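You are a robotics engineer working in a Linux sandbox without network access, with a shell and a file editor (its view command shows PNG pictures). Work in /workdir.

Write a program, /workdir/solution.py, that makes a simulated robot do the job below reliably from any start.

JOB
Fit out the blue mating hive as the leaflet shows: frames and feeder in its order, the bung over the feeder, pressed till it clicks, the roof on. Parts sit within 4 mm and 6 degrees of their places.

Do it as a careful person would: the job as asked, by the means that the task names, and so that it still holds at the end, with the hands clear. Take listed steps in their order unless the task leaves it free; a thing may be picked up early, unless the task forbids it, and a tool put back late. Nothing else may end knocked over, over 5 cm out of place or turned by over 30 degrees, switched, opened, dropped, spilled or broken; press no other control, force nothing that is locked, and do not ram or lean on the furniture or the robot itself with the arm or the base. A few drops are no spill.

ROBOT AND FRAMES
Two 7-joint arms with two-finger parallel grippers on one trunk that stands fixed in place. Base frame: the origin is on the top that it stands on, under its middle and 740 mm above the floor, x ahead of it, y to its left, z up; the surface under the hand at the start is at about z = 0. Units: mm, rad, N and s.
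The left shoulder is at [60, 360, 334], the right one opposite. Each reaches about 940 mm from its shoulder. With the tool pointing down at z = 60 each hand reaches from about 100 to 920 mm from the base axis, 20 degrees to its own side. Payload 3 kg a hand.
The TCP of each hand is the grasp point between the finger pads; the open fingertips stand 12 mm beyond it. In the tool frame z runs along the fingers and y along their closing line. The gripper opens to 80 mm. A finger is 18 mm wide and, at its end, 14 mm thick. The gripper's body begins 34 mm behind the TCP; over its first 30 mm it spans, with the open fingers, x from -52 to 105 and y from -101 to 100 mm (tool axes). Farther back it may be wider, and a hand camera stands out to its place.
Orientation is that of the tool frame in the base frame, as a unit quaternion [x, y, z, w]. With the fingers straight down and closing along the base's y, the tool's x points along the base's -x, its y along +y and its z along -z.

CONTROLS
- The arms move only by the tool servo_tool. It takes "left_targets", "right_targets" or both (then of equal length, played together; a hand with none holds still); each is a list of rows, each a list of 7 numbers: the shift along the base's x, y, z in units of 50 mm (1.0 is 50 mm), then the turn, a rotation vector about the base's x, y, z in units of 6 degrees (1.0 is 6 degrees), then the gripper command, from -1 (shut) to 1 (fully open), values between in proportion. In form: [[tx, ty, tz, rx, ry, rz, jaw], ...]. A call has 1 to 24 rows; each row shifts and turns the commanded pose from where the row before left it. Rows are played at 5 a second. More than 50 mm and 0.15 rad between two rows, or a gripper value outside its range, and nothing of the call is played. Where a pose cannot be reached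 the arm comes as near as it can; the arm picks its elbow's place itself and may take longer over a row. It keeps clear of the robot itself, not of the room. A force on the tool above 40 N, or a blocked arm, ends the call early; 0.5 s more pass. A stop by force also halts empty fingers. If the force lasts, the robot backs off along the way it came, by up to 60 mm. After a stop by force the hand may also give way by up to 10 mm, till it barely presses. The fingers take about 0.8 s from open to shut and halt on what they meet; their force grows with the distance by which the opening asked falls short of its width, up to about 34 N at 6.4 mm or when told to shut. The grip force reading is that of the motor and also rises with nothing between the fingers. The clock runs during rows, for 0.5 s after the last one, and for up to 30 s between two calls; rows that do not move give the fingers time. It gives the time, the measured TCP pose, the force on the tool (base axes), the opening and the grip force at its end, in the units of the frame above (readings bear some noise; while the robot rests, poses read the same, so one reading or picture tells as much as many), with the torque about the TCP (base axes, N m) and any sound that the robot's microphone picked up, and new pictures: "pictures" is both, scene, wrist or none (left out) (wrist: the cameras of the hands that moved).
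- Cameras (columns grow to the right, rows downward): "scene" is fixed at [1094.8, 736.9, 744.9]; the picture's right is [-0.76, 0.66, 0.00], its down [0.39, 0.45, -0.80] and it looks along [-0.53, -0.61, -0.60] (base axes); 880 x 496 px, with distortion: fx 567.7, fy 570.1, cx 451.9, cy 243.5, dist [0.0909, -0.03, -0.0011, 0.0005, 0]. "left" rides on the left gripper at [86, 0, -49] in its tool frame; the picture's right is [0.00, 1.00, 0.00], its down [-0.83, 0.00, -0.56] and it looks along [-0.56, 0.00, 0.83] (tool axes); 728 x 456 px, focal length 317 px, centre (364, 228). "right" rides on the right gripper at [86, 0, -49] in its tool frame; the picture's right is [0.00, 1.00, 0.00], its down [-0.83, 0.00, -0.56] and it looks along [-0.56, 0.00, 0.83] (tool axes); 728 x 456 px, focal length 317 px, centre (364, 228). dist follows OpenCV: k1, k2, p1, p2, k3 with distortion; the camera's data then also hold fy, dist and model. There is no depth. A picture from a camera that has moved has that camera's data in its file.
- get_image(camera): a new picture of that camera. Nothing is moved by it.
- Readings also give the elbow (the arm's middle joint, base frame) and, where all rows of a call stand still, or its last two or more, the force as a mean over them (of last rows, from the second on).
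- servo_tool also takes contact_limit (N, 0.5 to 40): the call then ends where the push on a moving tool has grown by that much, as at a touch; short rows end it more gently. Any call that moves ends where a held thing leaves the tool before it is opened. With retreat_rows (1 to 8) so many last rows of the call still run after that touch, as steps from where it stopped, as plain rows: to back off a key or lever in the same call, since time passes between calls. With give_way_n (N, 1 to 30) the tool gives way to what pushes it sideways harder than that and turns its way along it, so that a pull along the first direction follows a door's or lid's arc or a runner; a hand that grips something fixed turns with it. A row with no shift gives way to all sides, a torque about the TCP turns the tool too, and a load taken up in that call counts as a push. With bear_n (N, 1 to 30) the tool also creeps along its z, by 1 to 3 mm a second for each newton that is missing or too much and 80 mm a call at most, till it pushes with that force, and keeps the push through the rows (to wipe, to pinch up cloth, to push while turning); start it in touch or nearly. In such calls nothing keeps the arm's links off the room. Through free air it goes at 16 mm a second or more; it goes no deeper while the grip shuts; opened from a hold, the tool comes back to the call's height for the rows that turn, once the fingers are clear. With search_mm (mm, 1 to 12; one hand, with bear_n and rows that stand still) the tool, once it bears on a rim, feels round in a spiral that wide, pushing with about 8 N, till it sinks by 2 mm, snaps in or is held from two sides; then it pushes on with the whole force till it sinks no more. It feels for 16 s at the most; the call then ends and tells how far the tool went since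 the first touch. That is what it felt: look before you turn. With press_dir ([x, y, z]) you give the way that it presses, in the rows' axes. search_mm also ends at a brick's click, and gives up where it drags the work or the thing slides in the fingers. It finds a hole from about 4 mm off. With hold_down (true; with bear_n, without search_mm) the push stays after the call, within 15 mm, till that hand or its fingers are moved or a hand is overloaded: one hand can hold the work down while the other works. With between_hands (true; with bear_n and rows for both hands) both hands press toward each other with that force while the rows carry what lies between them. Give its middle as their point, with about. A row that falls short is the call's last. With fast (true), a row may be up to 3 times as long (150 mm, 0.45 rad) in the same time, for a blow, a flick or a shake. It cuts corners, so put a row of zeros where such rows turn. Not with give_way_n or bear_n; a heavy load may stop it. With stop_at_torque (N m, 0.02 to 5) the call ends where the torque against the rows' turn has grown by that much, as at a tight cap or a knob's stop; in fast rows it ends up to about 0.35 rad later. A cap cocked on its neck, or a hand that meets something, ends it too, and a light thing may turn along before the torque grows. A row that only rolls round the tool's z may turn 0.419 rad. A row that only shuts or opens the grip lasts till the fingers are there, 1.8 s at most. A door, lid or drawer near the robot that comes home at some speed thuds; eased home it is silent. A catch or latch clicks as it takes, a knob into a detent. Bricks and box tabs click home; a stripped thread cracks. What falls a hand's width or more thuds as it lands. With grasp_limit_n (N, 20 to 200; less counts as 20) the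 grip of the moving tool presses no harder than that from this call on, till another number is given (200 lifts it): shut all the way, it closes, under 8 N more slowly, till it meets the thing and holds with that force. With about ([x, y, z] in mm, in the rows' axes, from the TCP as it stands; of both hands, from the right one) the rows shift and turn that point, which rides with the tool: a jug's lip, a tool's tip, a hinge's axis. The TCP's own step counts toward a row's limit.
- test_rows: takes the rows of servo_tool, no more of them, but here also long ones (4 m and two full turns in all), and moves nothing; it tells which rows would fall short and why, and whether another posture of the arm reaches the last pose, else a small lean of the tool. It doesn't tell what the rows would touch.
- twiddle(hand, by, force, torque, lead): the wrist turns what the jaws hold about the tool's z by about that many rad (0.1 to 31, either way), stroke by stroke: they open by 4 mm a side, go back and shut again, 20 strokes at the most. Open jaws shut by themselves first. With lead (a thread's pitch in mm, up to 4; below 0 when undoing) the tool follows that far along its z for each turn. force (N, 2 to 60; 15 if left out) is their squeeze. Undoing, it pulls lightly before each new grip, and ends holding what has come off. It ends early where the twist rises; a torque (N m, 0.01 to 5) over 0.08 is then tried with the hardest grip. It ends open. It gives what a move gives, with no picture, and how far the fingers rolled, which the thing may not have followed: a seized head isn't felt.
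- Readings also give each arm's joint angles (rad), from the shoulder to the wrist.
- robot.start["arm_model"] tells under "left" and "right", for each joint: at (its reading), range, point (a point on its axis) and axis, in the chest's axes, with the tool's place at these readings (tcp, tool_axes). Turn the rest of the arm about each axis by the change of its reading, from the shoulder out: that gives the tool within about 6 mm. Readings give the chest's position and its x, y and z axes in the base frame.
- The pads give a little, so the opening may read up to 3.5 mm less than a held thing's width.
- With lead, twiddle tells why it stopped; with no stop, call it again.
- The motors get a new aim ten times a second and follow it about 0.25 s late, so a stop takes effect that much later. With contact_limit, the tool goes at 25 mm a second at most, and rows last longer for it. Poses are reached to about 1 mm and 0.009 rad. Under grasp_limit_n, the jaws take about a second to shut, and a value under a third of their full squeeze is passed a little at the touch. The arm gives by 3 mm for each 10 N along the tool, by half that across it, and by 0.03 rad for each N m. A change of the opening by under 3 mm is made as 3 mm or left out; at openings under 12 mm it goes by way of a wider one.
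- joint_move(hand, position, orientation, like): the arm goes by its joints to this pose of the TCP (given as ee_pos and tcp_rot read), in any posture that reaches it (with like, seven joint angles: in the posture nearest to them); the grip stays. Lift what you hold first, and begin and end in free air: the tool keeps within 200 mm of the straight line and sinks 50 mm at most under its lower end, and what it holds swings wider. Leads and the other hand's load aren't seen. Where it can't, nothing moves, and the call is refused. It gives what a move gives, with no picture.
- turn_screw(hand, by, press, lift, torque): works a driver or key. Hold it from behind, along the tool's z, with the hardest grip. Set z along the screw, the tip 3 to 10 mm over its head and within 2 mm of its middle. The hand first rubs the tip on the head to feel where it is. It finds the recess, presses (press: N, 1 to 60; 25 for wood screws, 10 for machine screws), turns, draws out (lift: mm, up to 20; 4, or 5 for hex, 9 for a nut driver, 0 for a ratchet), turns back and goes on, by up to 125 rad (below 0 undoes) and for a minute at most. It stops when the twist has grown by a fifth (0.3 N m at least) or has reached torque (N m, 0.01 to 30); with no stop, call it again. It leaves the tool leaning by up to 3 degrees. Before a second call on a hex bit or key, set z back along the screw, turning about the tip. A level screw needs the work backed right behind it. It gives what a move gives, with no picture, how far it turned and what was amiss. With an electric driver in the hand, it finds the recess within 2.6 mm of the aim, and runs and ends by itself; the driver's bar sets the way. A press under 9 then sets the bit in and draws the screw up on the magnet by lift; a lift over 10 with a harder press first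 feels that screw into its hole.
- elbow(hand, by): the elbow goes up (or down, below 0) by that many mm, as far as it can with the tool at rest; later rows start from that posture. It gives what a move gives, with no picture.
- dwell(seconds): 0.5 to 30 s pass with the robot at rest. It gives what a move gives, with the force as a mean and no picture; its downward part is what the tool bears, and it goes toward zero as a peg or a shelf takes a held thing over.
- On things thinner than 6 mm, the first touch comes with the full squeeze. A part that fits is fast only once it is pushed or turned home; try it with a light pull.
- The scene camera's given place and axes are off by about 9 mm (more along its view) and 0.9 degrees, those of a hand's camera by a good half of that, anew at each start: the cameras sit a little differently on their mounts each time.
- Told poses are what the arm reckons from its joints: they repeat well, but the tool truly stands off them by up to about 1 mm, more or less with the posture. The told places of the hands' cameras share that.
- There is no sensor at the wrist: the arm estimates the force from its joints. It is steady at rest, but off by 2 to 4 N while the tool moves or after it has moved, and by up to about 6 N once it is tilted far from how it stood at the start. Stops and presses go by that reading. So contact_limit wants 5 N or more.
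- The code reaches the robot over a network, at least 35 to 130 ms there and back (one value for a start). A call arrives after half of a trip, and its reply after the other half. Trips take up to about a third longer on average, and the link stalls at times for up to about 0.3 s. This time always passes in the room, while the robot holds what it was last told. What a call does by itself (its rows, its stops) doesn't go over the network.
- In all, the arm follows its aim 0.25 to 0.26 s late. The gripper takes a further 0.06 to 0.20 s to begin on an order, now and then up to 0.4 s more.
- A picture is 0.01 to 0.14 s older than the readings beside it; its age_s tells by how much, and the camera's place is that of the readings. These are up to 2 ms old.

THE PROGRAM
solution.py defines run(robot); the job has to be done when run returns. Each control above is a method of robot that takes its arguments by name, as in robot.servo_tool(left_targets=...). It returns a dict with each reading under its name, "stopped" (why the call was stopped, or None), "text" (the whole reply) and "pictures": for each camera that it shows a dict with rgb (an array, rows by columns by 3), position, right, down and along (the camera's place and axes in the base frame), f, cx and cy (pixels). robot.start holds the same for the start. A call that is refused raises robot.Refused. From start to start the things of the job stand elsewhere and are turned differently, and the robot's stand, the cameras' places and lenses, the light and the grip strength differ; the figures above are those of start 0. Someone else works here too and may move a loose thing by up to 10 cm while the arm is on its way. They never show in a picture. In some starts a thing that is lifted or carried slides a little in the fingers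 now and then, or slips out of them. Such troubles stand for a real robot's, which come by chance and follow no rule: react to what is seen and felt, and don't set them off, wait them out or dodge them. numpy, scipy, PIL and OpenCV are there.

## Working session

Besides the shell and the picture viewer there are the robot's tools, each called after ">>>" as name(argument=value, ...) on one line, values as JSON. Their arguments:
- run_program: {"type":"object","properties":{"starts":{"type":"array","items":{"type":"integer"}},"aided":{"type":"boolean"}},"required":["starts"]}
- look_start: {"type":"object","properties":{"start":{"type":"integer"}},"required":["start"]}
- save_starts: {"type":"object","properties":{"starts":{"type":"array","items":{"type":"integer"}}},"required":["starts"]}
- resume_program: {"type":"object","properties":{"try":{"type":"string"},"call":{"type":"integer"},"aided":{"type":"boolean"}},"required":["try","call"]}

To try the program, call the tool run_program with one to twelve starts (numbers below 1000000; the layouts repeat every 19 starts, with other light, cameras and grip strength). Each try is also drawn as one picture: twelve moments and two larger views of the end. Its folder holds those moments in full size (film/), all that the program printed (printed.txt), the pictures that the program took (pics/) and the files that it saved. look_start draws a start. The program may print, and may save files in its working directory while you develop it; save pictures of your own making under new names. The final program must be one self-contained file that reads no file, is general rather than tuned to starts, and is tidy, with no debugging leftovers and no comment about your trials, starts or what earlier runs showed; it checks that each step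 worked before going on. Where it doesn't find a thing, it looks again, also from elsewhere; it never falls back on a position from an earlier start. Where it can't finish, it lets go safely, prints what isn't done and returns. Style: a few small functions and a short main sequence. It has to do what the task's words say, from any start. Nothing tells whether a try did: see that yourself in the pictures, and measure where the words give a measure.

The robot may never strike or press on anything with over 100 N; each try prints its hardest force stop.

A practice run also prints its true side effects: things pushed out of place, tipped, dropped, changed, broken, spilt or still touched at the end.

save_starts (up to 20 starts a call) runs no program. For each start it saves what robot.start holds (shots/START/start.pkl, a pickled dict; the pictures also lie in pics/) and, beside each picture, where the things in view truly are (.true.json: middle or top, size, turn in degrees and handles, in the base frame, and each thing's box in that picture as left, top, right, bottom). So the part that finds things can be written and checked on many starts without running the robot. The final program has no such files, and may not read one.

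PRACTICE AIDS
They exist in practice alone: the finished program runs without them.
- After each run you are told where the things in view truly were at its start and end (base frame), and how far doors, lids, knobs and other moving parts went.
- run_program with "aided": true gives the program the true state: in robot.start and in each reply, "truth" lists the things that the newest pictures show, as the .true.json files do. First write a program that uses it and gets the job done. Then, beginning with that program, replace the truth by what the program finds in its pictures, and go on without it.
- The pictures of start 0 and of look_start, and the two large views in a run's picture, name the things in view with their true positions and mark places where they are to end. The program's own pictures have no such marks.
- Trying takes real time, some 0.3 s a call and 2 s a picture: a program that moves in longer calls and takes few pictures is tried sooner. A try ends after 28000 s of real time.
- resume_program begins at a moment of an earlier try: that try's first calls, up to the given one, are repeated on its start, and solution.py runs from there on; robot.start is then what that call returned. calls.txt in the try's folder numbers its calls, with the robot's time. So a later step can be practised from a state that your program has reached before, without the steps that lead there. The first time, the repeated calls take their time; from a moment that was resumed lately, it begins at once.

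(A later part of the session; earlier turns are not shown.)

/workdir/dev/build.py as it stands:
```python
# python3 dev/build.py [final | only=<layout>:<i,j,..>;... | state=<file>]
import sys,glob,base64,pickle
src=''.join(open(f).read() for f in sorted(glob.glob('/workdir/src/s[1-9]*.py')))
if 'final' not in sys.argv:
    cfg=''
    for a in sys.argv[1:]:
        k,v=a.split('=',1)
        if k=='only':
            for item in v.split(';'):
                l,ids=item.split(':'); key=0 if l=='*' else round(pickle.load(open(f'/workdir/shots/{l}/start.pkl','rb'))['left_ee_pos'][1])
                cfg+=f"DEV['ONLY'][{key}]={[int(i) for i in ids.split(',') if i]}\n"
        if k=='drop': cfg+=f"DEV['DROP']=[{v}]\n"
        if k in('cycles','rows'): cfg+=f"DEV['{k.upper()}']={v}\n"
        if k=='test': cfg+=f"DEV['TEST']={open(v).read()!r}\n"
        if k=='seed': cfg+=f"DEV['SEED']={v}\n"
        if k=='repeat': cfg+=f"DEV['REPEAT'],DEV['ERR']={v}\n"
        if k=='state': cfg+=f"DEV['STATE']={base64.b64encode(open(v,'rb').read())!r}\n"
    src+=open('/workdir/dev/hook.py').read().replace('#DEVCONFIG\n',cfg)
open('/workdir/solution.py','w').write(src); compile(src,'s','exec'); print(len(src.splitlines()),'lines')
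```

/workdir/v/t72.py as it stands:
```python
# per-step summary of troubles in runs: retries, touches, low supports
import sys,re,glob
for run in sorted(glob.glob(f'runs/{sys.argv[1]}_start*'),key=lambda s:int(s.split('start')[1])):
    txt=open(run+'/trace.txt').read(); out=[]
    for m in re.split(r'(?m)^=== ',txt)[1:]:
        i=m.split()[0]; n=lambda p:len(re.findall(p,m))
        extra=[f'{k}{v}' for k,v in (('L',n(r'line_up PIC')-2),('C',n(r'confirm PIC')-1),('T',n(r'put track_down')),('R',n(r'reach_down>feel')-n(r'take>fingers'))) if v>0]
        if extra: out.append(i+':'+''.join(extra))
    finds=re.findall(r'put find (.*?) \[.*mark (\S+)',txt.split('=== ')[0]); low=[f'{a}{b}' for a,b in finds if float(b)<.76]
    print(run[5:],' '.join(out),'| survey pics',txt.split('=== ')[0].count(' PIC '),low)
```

View /workdir/v/a.png

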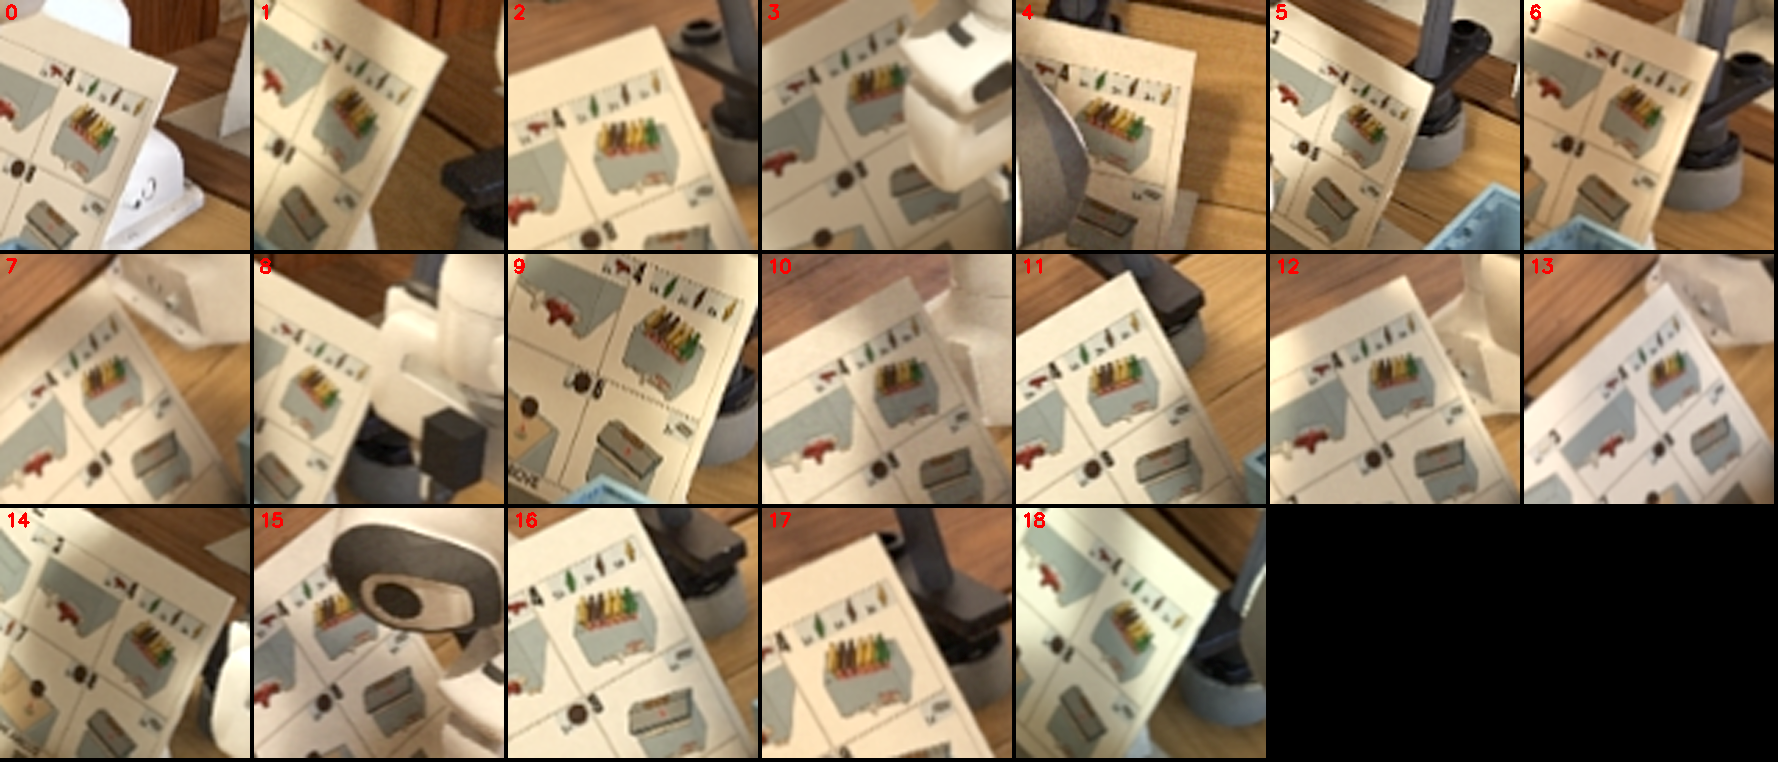

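```bash
cd /workdir && python3 dev/build.py; cp -r src v/src_030
```

```text
1552 lines
```

>>> run_program(starts=[157,176,148,167,132,151,133,135,144,126,127,128])

```text
start 157: the program ran to its end; ended at 898 s after 366 calls; force stops 0; side effects: none; picture: runs/030_start157/film.png
truly, at the start (base frame, mm): hive body middle [307.0, 277.0, 79.0], turned 179.0 degrees; floor slide middle [580.0, 168.0, 21.0], turned -10.0 degrees; entrance block middle [647.0, 302.0, 20.0], turned -157.0 degrees; yellow wax frame middle [401.0, 504.0, 69.0], turned 90.0 degrees; brown comb frame middle [400.0, 424.0, 69.0], turned 90.0 degrees; brown comb frame middle [401.0, 584.0, 69.0], turned 90.0 degrees; yellow wax frame middle [401.0, 624.0, 69.0], turned 90.0 degrees; yellow wax frame middle [400.0, 464.0, 69.0], turned 90.0 degrees; frame feeder middle [401.0, 544.0, 69.0], turned 90.0 degrees; crown board middle [603.0, 521.0, 24.0], turned 96.0 degrees; queen cage middle [568.0, -49.0, 50.0], turned 93.0 degrees; hive roof middle [526.0, -203.0, 49.0], turned -177.0 degrees; cork bung middle [478.0, -53.0, 32.0], turned 93.0 degrees; right hive board middle [491.0, 523.0, 54.0], turned 90.0 degrees; front hive board middle [588.0, 213.0, 5.0], turned 80.0 degrees; left hive board middle [524.0, -159.0, 33.0], turned 93.0 degrees
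truly, at the end (base frame, mm): hive body middle [405.0, 246.0, 79.0], turned 91.0 degrees; floor slide middle [432.0, 247.0, 31.0], turned 91.0 degrees; entrance block middle [478.0, 317.0, 54.0], turned 91.0 degrees; hive roof middle [395.0, 245.0, 184.0], turned -89.0 degrees; right hive board middle [491.0, 524.0, 54.0], turned 90.0 degrees
0@258 Trying again, as the entrance block slipped out.
Trying again, as the entrance block cannot be taken.
Trying again, as the entrance block slipped out.
1@581 2@607 Trying again, as the brown frame slipped out.
3@670 4@693 5@717 6@741 7@764 8@791 9@820 10@862 11@892

start 176: the program ran to its end; ended at 545 s after 270 calls; force stops 0; side effects: none; picture: runs/030_start176/film.png
truly, at the start (base frame, mm): hive body middle [307.0, 277.0, 79.0], turned 179.0 degrees; floor slide middle [580.0, 168.0, 21.0], turned -10.0 degrees; entrance block middle [647.0, 302.0, 20.0], turned -157.0 degrees; yellow wax frame middle [401.0, 504.0, 69.0], turned 90.0 degrees; brown comb frame middle [400.0, 424.0, 69.0], turned 90.0 degrees; brown comb frame middle [401.0, 584.0, 69.0], turned 90.0 degrees; yellow wax frame middle [401.0, 624.0, 69.0], turned 90.0 degrees; yellow wax frame middle [400.0, 464.0, 69.0], turned 90.0 degrees; frame feeder middle [401.0, 544.0, 69.0], turned 90.0 degrees; crown board middle [603.0, 521.0, 24.0], turned 96.0 degrees; queen cage middle [568.0, -49.0, 50.0], turned 93.0 degrees; hive roof middle [526.0, -203.0, 49.0], turned -177.0 degrees; cork bung middle [478.0, -53.0, 32.0], turned 93.0 degrees; right hive board middle [491.0, 523.0, 54.0], turned 90.0 degrees; front hive board middle [588.0, 213.0, 5.0], turned 80.0 degrees; left hive board middle [524.0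, -159.0, 33.0], turned 93.0 degrees
truly, at the end (base frame, mm): hive body middle [406.0, 244.0, 79.0], turned 90.0 degrees; floor slide middle [433.0, 244.0, 31.0], turned 90.0 degrees; entrance block middle [480.0, 314.0, 54.0], turned 90.0 degrees; hive roof middle [397.0, 244.0, 184.0], turned -90.0 degrees; right hive board middle [491.0, 524.0, 54.0], turned 90.0 degrees
0@239 1@264 2@290 3@314 4@337 5@360 6@385 7@408 8@436 9@464 10@507 11@538

start 148: the program ran to its end; ended at 582 s after 292 calls; force stops 0; side effects: none; picture: runs/030_start148/film.png
truly, at the start (base frame, mm): hive body middle [320.0, 279.0, 79.0], turned -18.0 degrees; floor slide middle [588.0, 171.0, 21.0], turned -1.0 degrees; entrance block middle [675.0, 328.0, 19.0], turned 7.0 degrees; yellow wax frame middle [387.0, 541.0, 69.0], turned 94.0 degrees; brown comb frame middle [393.0, 461.0, 69.0], turned 94.0 degrees; brown comb frame middle [382.0, 621.0, 69.0], turned 94.0 degrees; yellow wax frame middle [379.0, 661.0, 69.0], turned 94.0 degrees; yellow wax frame middle [390.0, 501.0, 69.0], turned 94.0 degrees; frame feeder middle [384.0, 581.0, 69.0], turned 94.0 degrees; crown board middle [544.0, 636.0, 24.0], turned 94.0 degrees; queen cage middle [651.0, -33.0, 46.0], turned 175.0 degrees; hive roof middle [525.0, -257.0, 49.0], turned -61.0 degrees; cork bung middle [499.0, -45.0, 32.0], turned 87.0 degrees; right hive board middle [476.0, 568.0, 54.0], turned 94.0 degrees; left hive board middle [533.0, -155.0, 33.0], turned 87.0 degrees; front hive board middle [588.0, 217.0, 5.0], turned 89.0 degrees
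truly, at the end (base frame, mm): hive body middle [385.0, 255.0, 79.0], turned 91.0 degrees; floor slide middle [412.0, 255.0, 31.0], turned 91.0 degrees; entrance block middle [458.0, 326.0, 54.0], turned 91.0 degrees; yellow wax frame middle [375.0, 309.0, 103.0], turned 91.0 degrees; frame feeder middle [374.0, 346.0, 103.0], turned 91.0 degrees; crown board middle [376.0, 256.0, 164.0], turned 91.0 degrees; queen cage middle [376.0, 220.0, 142.0], turned 90.0 degrees; hive roof middle [376.0, 256.0, 184.0], turned -90.0 degrees; cork bung middle [375.0, 346.0, 162.0], turned 48.0 degrees; right hive board middle [476.0, 568.0, 54.0], turned 94.0 degrees
0@268 1@293 2@318 3@342 4@367 5@391 6@414 7@440 8@467 9@492 10@534 11@574

start 167: the program ran to its end; ended at 700 s after 329 calls; force stops 0; side effects: none; picture: runs/030_start167/film.png
truly, at the start (base frame, mm): hive body middle [320.0, 279.0, 79.0], turned -18.0 degrees; floor slide middle [588.0, 172.0, 21.0], turned -1.0 degrees; entrance block middle [675.0, 328.0, 19.0], turned 7.0 degrees; yellow wax frame middle [387.0, 541.0, 69.0], turned 94.0 degrees; brown comb frame middle [393.0, 462.0, 69.0], turned 94.0 degrees; brown comb frame middle [381.0, 621.0, 69.0], turned 94.0 degrees; yellow wax frame middle [378.0, 661.0, 69.0], turned 94.0 degrees; yellow wax frame middle [390.0, 502.0, 69.0], turned 94.0 degrees; frame feeder middle [384.0, 581.0, 69.0], turned 94.0 degrees; crown board middle [544.0, 636.0, 24.0], turned 94.0 degrees; queen cage middle [651.0, -33.0, 46.0], turned 175.0 degrees; hive roof middle [525.0, -257.0, 49.0], turned -61.0 degrees; cork bung middle [499.0, -45.0, 32.0], turned 87.0 degrees; right hive board middle [475.0, 568.0, 54.0],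 turned 94.0 degrees; left hive board middle [533.0, -155.0, 33.0], turned 87.0 degrees; front hive board middle [588.0, 218.0, 5.0], turned 89.0 degrees
truly, at the end (base frame, mm): hive body middle [385.0, 251.0, 79.0], turned 90.0 degrees; floor slide middle [412.0, 251.0, 31.0], turned 90.0 degrees; entrance block middle [459.0, 322.0, 54.0], turned 90.0 degrees; yellow wax frame middle [376.0, 305.0, 103.0], turned 90.0 degrees; frame feeder middle [375.0, 341.0, 103.0], turned 90.0 degrees; crown board middle [376.0, 251.0, 164.0], turned 90.0 degrees; queen cage middle [376.0, 215.0, 142.0], turned 90.0 degrees; hive roof middle [376.0, 252.0, 184.0], turned -90.0 degrees; cork bung middle [376.0, 341.0, 162.0], turned 57.0 degrees; right hive board middle [475.0, 569.0, 54.0], turned 94.0 degrees
0@312 1@338 2@367 3@393 4@418 5@445 6@468 7@493 Trying again, as the crown board has shifted in the fingers.
8@578 9@605 10@650 11@692

start 132: the program ran to its end; ended at 549 s after 275 calls; force stops 0; side effects: none; picture: runs/030_start132/film.png
truly, at the start (base frame, mm): hive body middle [331.0, 277.0, 79.0], turned 169.0 degrees; floor slide middle [616.0, 138.0, 21.0], turned -83.0 degrees; entrance block middle [556.0, 280.0, 20.0], turned -107.0 degrees; yellow wax frame middle [413.0, 535.0, 69.0], turned 101.0 degrees; brown comb frame middle [429.0, 457.0, 69.0], turned 101.0 degrees; brown comb frame middle [397.0, 613.0, 69.0], turned 101.0 degrees; yellow wax frame middle [389.0, 653.0, 69.0], turned 101.0 degrees; yellow wax frame middle [421.0, 496.0, 69.0], turned 101.0 degrees; frame feeder middle [405.0, 574.0, 69.0], turned 101.0 degrees; crown board middle [585.0, 590.0, 24.0], turned 101.0 degrees; queen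 cage middle [549.0, -36.0, 50.0], turned 92.0 degrees; hive roof middle [564.0, -202.0, 49.0], turned 176.0 degrees; cork bung middle [460.0, -40.0, 32.0], turned 92.0 degrees; front hive board middle [593.0, 179.0, 5.0], turned 91.0 degrees; left hive board middle [504.0, -146.0, 33.0], turned 92.0 degrees; right hive board middle [497.0, 572.0, 54.0], turned 101.0 degrees
truly, at the end (base frame, mm): hive body middle [397.0, 248.0, 79.0], turned 90.0 degrees; floor slide middle [424.0, 249.0, 31.0], turned 90.0 degrees; entrance block middle [471.0, 319.0, 54.0], turned 90.0 degrees; hive roof middle [388.0, 247.0, 184.0], turned 90.0 degrees; right hive board middle [497.0, 573.0, 54.0], turned 101.0 degrees
0@238 1@263 2@292 3@315 4@339 5@362 6@388 7@412 8@440 9@467 10@513 11@543

start 151: the program ran to its end; ended at 593 s after 287 calls; force stops 0; side effects: none; picture: runs/030_start151/film.png
truly, at the start (base frame, mm): hive body middle [331.0, 277.0, 79.0], turned 169.0 degrees; floor slide middle [616.0, 138.0, 21.0], turned -83.0 degrees; entrance block middle [556.0, 279.0, 20.0], turned -107.0 degrees; yellow wax frame middle [413.0, 535.0, 69.0], turned 101.0 degrees; brown comb frame middle [429.0, 456.0, 69.0], turned 101.0 degrees; brown comb frame middle [397.0, 613.0, 69.0], turned 101.0 degrees; yellow wax frame middle [389.0, 652.0, 69.0], turned 101.0 degrees; yellow wax frame middle [421.0, 496.0, 69.0], turned 101.0 degrees; frame feeder middle [405.0, 574.0, 69.0], turned 101.0 degrees; crown board middle [585.0, 590.0, 24.0], turned 101.0 degrees; queen cage middle [549.0, -37.0, 50.0], turned 92.0 degrees; hive roof middle [564.0, -202.0, 49.0], turned 176.0 degrees; cork bung middle [459.0, -40.0, 32.0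], turned 92.0 degrees; front hive board middle [593.0, 178.0, 5.0], turned 91.0 degrees; right hive board middle [497.0, 572.0, 54.0], turned 101.0 degrees; left hive board middle [504.0, -147.0, 33.0], turned 92.0 degrees
truly, at the end (base frame, mm): hive body middle [398.0, 247.0, 79.0], turned 90.0 degrees; floor slide middle [425.0, 246.0, 31.0], turned 90.0 degrees; entrance block middle [473.0, 317.0, 54.0], turned 90.0 degrees; hive roof middle [389.0, 246.0, 184.0], turned 90.0 degrees; right hive board middle [497.0, 572.0, 54.0], turned 101.0 degrees
0@274 1@299 2@326 3@353 4@381 5@405 6@428 7@452 8@479 9@508 10@555 11@587

start 133: the program ran to its end; ended at 549 s after 282 calls; force stops 0; side effects: none; picture: runs/030_start133/film.png
truly, at the start (base frame, mm): hive body middle [410.0, -4.0, 79.0], turned 90.0 degrees; floor slide middle [612.0, -42.0, 21.0], turned -97.0 degrees; entrance block middle [620.0, 115.0, 20.0], turned 1.0 degrees; yellow wax frame middle [430.0, 295.0, 69.0], turned 98.0 degrees; brown comb frame middle [441.0, 215.0, 69.0], turned 98.0 degrees; brown comb frame middle [420.0, 374.0, 69.0], turned 98.0 degrees; yellow wax frame middle [414.0, 413.0, 69.0], turned 98.0 degrees; yellow wax frame middle [436.0, 255.0, 69.0], turned 98.0 degrees; frame feeder middle [425.0, 334.0, 69.0], turned 98.0 degrees; crown board middle [601.0, 441.0, 24.0], turned 90.0 degrees; queen cage middle [628.0, -197.0, 46.0], turned -175.0 degrees; hive roof middle [536.0, -437.0, 49.0], turned -76.0 degrees; cork bung middle [489.0, -190.0, 32.0], turned 90.0 degrees; right hive board middle [517.0, 327.0, 54.0], turned 98.0 degrees; front hive board middle [600.0, 2.0, 5.0], turned 90.0 degrees; stone dish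 middle [420.0, 750.0, 146.0], turned 166.0 degrees
truly, at the end (base frame, mm): hive body middle [409.0, -3.0, 79.0], turned 91.0 degrees; floor slide middle [436.0, -2.0, 31.0], turned 91.0 degrees; entrance block middle [483.0, 68.0, 54.0], turned 91.0 degrees; frame feeder middle [399.0, 87.0, 103.0], turned 91.0 degrees; crown board middle [400.0, -2.0, 164.0], turned 91.0 degrees; queen cage middle [401.0, -38.0, 142.0], turned -89.0 degrees; hive roof middle [400.0, -2.0, 184.0], turned -89.0 degrees; cork bung middle [399.0, 88.0, 162.0], turned 123.0 degrees; stone dish middle [420.0, 750.0, 146.0], turned 166.0 degrees
0@205 1@244 2@269 3@294 4@319 5@350 6@375 7@400 8@428 9@463 10@502 11@543

start 135: the program ran to its end; ended at 605 s after 325 calls; force stops 0; side effects: none; picture: runs/030_start135/film.png
truly, at the start (base frame, mm): hive body middle [416.0, -93.0, 79.0], turned 90.0 degrees; floor slide middle [612.0, -145.0, 21.0], turned 2.0 degrees; entrance block middle [612.0, -1.0, 20.0], turned 92.0 degrees; yellow wax frame middle [394.0, 207.0, 69.0], turned 92.0 degrees; brown comb frame middle [397.0, 127.0, 69.0], turned 92.0 degrees; brown comb frame middle [392.0, 287.0, 69.0], turned 92.0 degrees; yellow wax frame middle [391.0, 327.0, 69.0], turned 92.0 degrees; yellow wax frame middle [395.0, 167.0, 69.0], turned 92.0 degrees; frame feeder middle [393.0, 247.0, 69.0], turned 92.0 degrees; crown board middle [602.0, 291.0, 24.0], turned 98.0 degrees; queen cage middle [649.0, -331.0, 46.0], turned 85.0 degrees; hive roof middle [494.0, -543.0, 49.0], turned 94.0 degrees; cork bung middle [486.0, -342.0, 32.0], turned 96.0 degrees; front hive board middle [611.0, -99.0, 5.0], turned 92.0 degrees; right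 hive board middle [484.0, 230.0, 54.0], turned 92.0 degrees; left hive board middle [536.0, -445.0, 33.0], turned 96.0 degrees
truly, at the end (base frame, mm): hive body middle [414.0, -92.0, 79.0], turned 91.0 degrees; floor slide middle [441.0, -91.0, 31.0], turned 91.0 degrees; entrance block middle [488.0, -21.0, 54.0], turned 91.0 degrees; brown comb frame middle [407.0, -147.0, 103.0], turned 91.0 degrees; frame feeder middle [405.0, -2.0, 103.0], turned 91.0 degrees; crown board middle [406.0, -92.0, 164.0], turned 91.0 degrees; hive roof middle [406.0, -92.0, 184.0], turned 91.0 degrees; cork bung middle [405.0, -2.0, 162.0], turned 66.0 degrees; stone dish middle [420.0, 650.0, 146.0], turned 166.0 degrees; new carrot seed tin middle [230.0, 630.0, 141.0], turned 106.0 degrees; new spinach seed tin middle [230.0, 682.0, 141.0], turned 88.0 degrees; new squash seed tin middle [230.0, 734.0, 141.0], turned 85.0 degrees
0@199 1@237 2@261 3@287 4@334 5@383 6@438 7@463 8@489 9@526 10@569 11@598

start 144: the program ran to its end; ended at 554 s after 274 calls; force stops 0; side effects: none; picture: runs/030_start144/film.png
truly, at the start (base frame, mm): hive body middle [404.0, 12.0, 79.0], turned 91.0 degrees; floor slide middle [615.0, -55.0, 21.0], turned 1.0 degrees; entrance block middle [617.0, 89.0, 20.0], turned 91.0 degrees; yellow wax frame middle [391.0, 339.0, 69.0], turned 75.0 degrees; brown comb frame middle [371.0, 262.0, 69.0], turned 75.0 degrees; brown comb frame middle [412.0, 417.0, 69.0], turned 75.0 degrees; yellow wax frame middle [422.0, 455.0, 69.0], turned 75.0 degrees; yellow wax frame middle [381.0, 300.0, 69.0], turned 75.0 degrees; frame feeder middle [402.0, 378.0, 69.0], turned 75.0 degrees; crown board middle [571.0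, 313.0, 24.0], turned 75.0 degrees; queen cage middle [644.0, -215.0, 46.0], turned -75.0 degrees; hive roof middle [474.0, -453.0, 49.0], turned -78.0 degrees; cork bung middle [473.0, -242.0, 32.0], turned 91.0 degrees; right hive board middle [484.0, 336.0, 54.0], turned 75.0 degrees; stone dish middle [420.0, 750.0, 146.0], turned 166.0 degrees; front hive board middle [614.0, -9.0, 5.0], turned 91.0 degrees
truly, at the end (base frame, mm): hive body middle [402.0, 12.0, 79.0], turned 92.0 degrees; floor slide middle [429.0, 12.0, 31.0], turned 92.0 degrees; entrance block middle [475.0, 84.0, 54.0], turned 92.0 degrees; frame feeder middle [391.0, 101.0, 103.0], turned 92.0 degrees; crown board middle [393.0, 13.0, 164.0], turned 92.0 degrees; queen cage middle [393.0, -23.0, 142.0], turned -88.0 degrees; hive roof middle [393.0, 13.0, 184.0], turned -88.0 degrees; cork bung middle [390.0, 102.0, 162.0], turned 60.0 degrees; stone dish middle [420.0, 750.0, 146.0], turned 166.0 degrees; new carrot seed tin middle [230.0, 730.0, 141.0], turned 106.0 degrees; new spinach seed tin middle [230.0, 782.0, 141.0], turned 88.0 degrees
0@206 1@244 2@269 3@294 4@317 5@341 6@366 7@391 8@417 9@454 10@505 11@547

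start 126: the program ran to its end; ended at 539 s after 264 calls; force stops 0; side effects: none; picture: runs/030_start126/film.png
truly, at the start (base frame, mm): hive body middle [404.0, 231.0, 79.0], turned 89.0 degrees; floor slide middle [600.0, 156.0, 21.0], turned 0.0 degrees; entrance block middle [605.0, 300.0, 20.0], turned 90.0 degrees; yellow wax frame middle [444.0, 504.0, 69.0], turned 90.0 degrees; brown comb frame middle [444.0, 424.0, 69.0], turned 90.0 degrees; brown comb frame middle [444.0, 584.0, 69.0], turned 90.0 degrees; yellow wax frame middle [444.0, 624.0, 69.0], turned 90.0 degrees; yellow wax frame middle [444.0, 464.0, 69.0], turned 90.0 degrees; frame feeder middle [444.0, 544.0, 69.0], turned 90.0 degrees; crown board middle [624.0, 523.0, 24.0], turned 90.0 degrees; queen cage middle [662.0, 17.0, 46.0], turned -134.0 degrees; hive roof middle [567.0, -197.0, 49.0], turned 94.0 degrees; cork bung middle [496.0, -2.0, 32.0], turned 88.0 degrees; right hive board middle [534.0, 524.0, 54.0], turned 90.0 degrees; front hive board middle [600.0, 202.0, 5.0], turned 90.0 degrees; left hive board middle [532.0, -111.0, 33.0], turned 88.0 degrees
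truly, at the end (base frame, mm): hive body middle [403.0, 231.0, 79.0], turned 90.0 degrees; floor slide middle [430.0, 232.0, 31.0], turned 90.0 degrees; entrance block middle [478.0, 301.0, 54.0], turned 90.0 degrees; hive roof middle [393.0, 231.0, 184.0], turned 90.0 degrees; right hive board middle [534.0, 524.0, 54.0], turned 90.0 degrees
Trying again, as the floor slide slipped out.
0@240 1@265 2@290 3@315 4@338 5@362 6@388 7@412 8@439 9@464 10@503 11@533

start 127: the program ran to its end; ended at 534 s after 269 calls; force stops 0; side effects: none; picture: runs/030_start127/film.png
truly, at the start (base frame, mm): hive body middle [389.0, 241.0, 79.0], turned 89.0 degrees; floor slide middle [588.0, 121.0, 21.0], turned -5.0 degrees; entrance block middle [605.0, 264.0, 20.0], turned 85.0 degrees; yellow wax frame middle [300.0, 613.0, 69.0], turned 70.0 degrees; brown comb frame middle [272.0, 538.0, 69.0], turned 70.0 degrees; brown comb frame middle [328.0, 688.0, 69.0], turned 70.0 degrees; yellow wax frame middle [342.0, 725.0, 69.0], turned 70.0 degrees; yellow wax frame middle [286.0, 575.0, 69.0], turned 70.0 degrees; frame feeder middle [314.0, 650.0, 69.0], turned 70.0 degrees; crown board middle [514.0, 592.0, 24.0], turned -114.0 degrees; queen cage middle [641.0, -28.0, 46.0], turned 16.0 degrees; hive roof middle [546.0, -259.0, 49.0], turned 82.0 degrees; cork bung middle [458.0, -54.0, 32.0], turned 90.0 degrees; front hive board middle [591.0, 167.0, 5.0], turned 85.0 degrees; right hive board middle [392.0, 600.0, 54.0], turned 70.0 degrees; left hive board middle [498.0, -163.0, 33.0], turned 90.0 degrees
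truly, at the end (base frame, mm): hive body middle [387.0, 241.0, 79.0], turned 90.0 degrees; floor slide middle [414.0, 242.0, 31.0], turned 90.0 degrees; entrance block middle [461.0, 311.0, 54.0], turned 90.0 degrees; yellow wax frame middle [378.0, 295.0, 103.0], turned 90.0 degrees; frame feeder middle [377.0, 331.0, 103.0], turned 90.0 degrees; crown board middle [377.0, 241.0, 164.0], turned 90.0 degrees; queen cage middle [377.0, 205.0, 142.0], turned 91.0 degrees; hive roof middle [378.0, 242.0, 184.0], turned 90.0 degrees; cork bung middle [376.0, 331.0, 162.0], turned 61.0 degrees; right hive board middle [392.0, 600.0, 54.0], turned 70.0 degrees
0@184 1@212 2@239 3@265 4@292 5@316 6@342 7@386 8@415 9@442 10@483 11@527

start 128: the program ran to its end; ended at 537 s after 269 calls; force stops 0; side effects: none; picture: runs/030_start128/film.png
truly, at the start (base frame, mm): hive body middle [395.0, 238.0, 79.0], turned 91.0 degrees; floor slide middle [610.0, 170.0, 21.0], turned 7.0 degrees; entrance block middle [599.0, 314.0, 20.0], turned 97.0 degrees; yellow wax frame middle [401.0, 521.0, 69.0], turned 100.0 degrees; brown comb frame middle [415.0, 442.0, 69.0], turned 100.0 degrees; brown comb frame middle [388.0, 600.0, 69.0], turned 100.0 degrees; yellow wax frame middle [381.0, 639.0, 69.0], turned 100.0 degrees; yellow wax frame middle [408.0, 481.0, 69.0], turned 100.0 degrees; frame feeder middle [395.0, 560.0, 69.0], turned 100.0 degrees; crown board middle [575.0, 571.0, 24.0], turned 100.0 degrees; queen cage middle [643.0, 21.0, 46.0], turned 85.0 degrees; hive roof middle [507.0, -225.0, 49.0], turned -109.0 degrees; cork bung middle [480.0, 11.0, 32.0], turned 88.0 degrees; left hive board middle [517.0, -99.0, 33.0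], turned 88.0 degrees; right hive board middle [487.0, 556.0, 54.0], turned 100.0 degrees; hive leaflet middle [219.0, -86.0, 133.0], turned 91.0 degrees
truly, at the end (base frame, mm): hive body middle [394.0, 237.0, 79.0], turned 92.0 degrees; floor slide middle [421.0, 238.0, 31.0], turned 92.0 degrees; entrance block middle [466.0, 310.0, 54.0], turned 92.0 degrees; hive roof middle [384.0, 236.0, 184.0], turned -88.0 degrees; right hive board middle [487.0, 556.0, 54.0], turned 100.0 degrees
0@231 1@258 2@285 3@310 4@335 5@360 6@385 7@409 8@435 9@464 10@498 11@531
```

```bash
cd /workdir; ls; wc -l src/*; python3 v/t72.py 030 | tail -60
```

```text
dev
pics
runs
shots
solution.py
src
start0
v
  191 src/s1_geom.py
  237 src/s2_parts.py
  231 src/s3_see.py
  140 src/s4_arm.py
  641 src/s5_job.py
 1440 total
030_start126 0:C4T2 | survey pics 10 []
030_start127 0:C2 7:L4 | survey pics 10 []
030_start128 0:C2 | survey pics 12 ['queen cage0.67']
030_start132 0:C3 | survey pics 10 ['hive body0.75']
030_start133 0:C2 5:L1 | survey pics 10 []
030_start135 0:C2 4:L2C1 5:L2C1 6:L7 | survey pics 9 []
030_start144 0:C2 | survey pics 10 ['yellow frame0.74', 'bung0.74']
030_start148 0:C4 7:L1 | survey pics 12 []
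030_start151 0:C3 4:L1 | survey pics 13 []
030_start157 0:C3 1:C6T7 3:C1T1 | survey pics 12 ['hive body0.71', 'bung0.75']
030_start167 0:C4 5:L1 8:L1C1T1 | survey pics 17 ['entrance block0.75']
030_start176 0:C3 | survey pics 8 []
```

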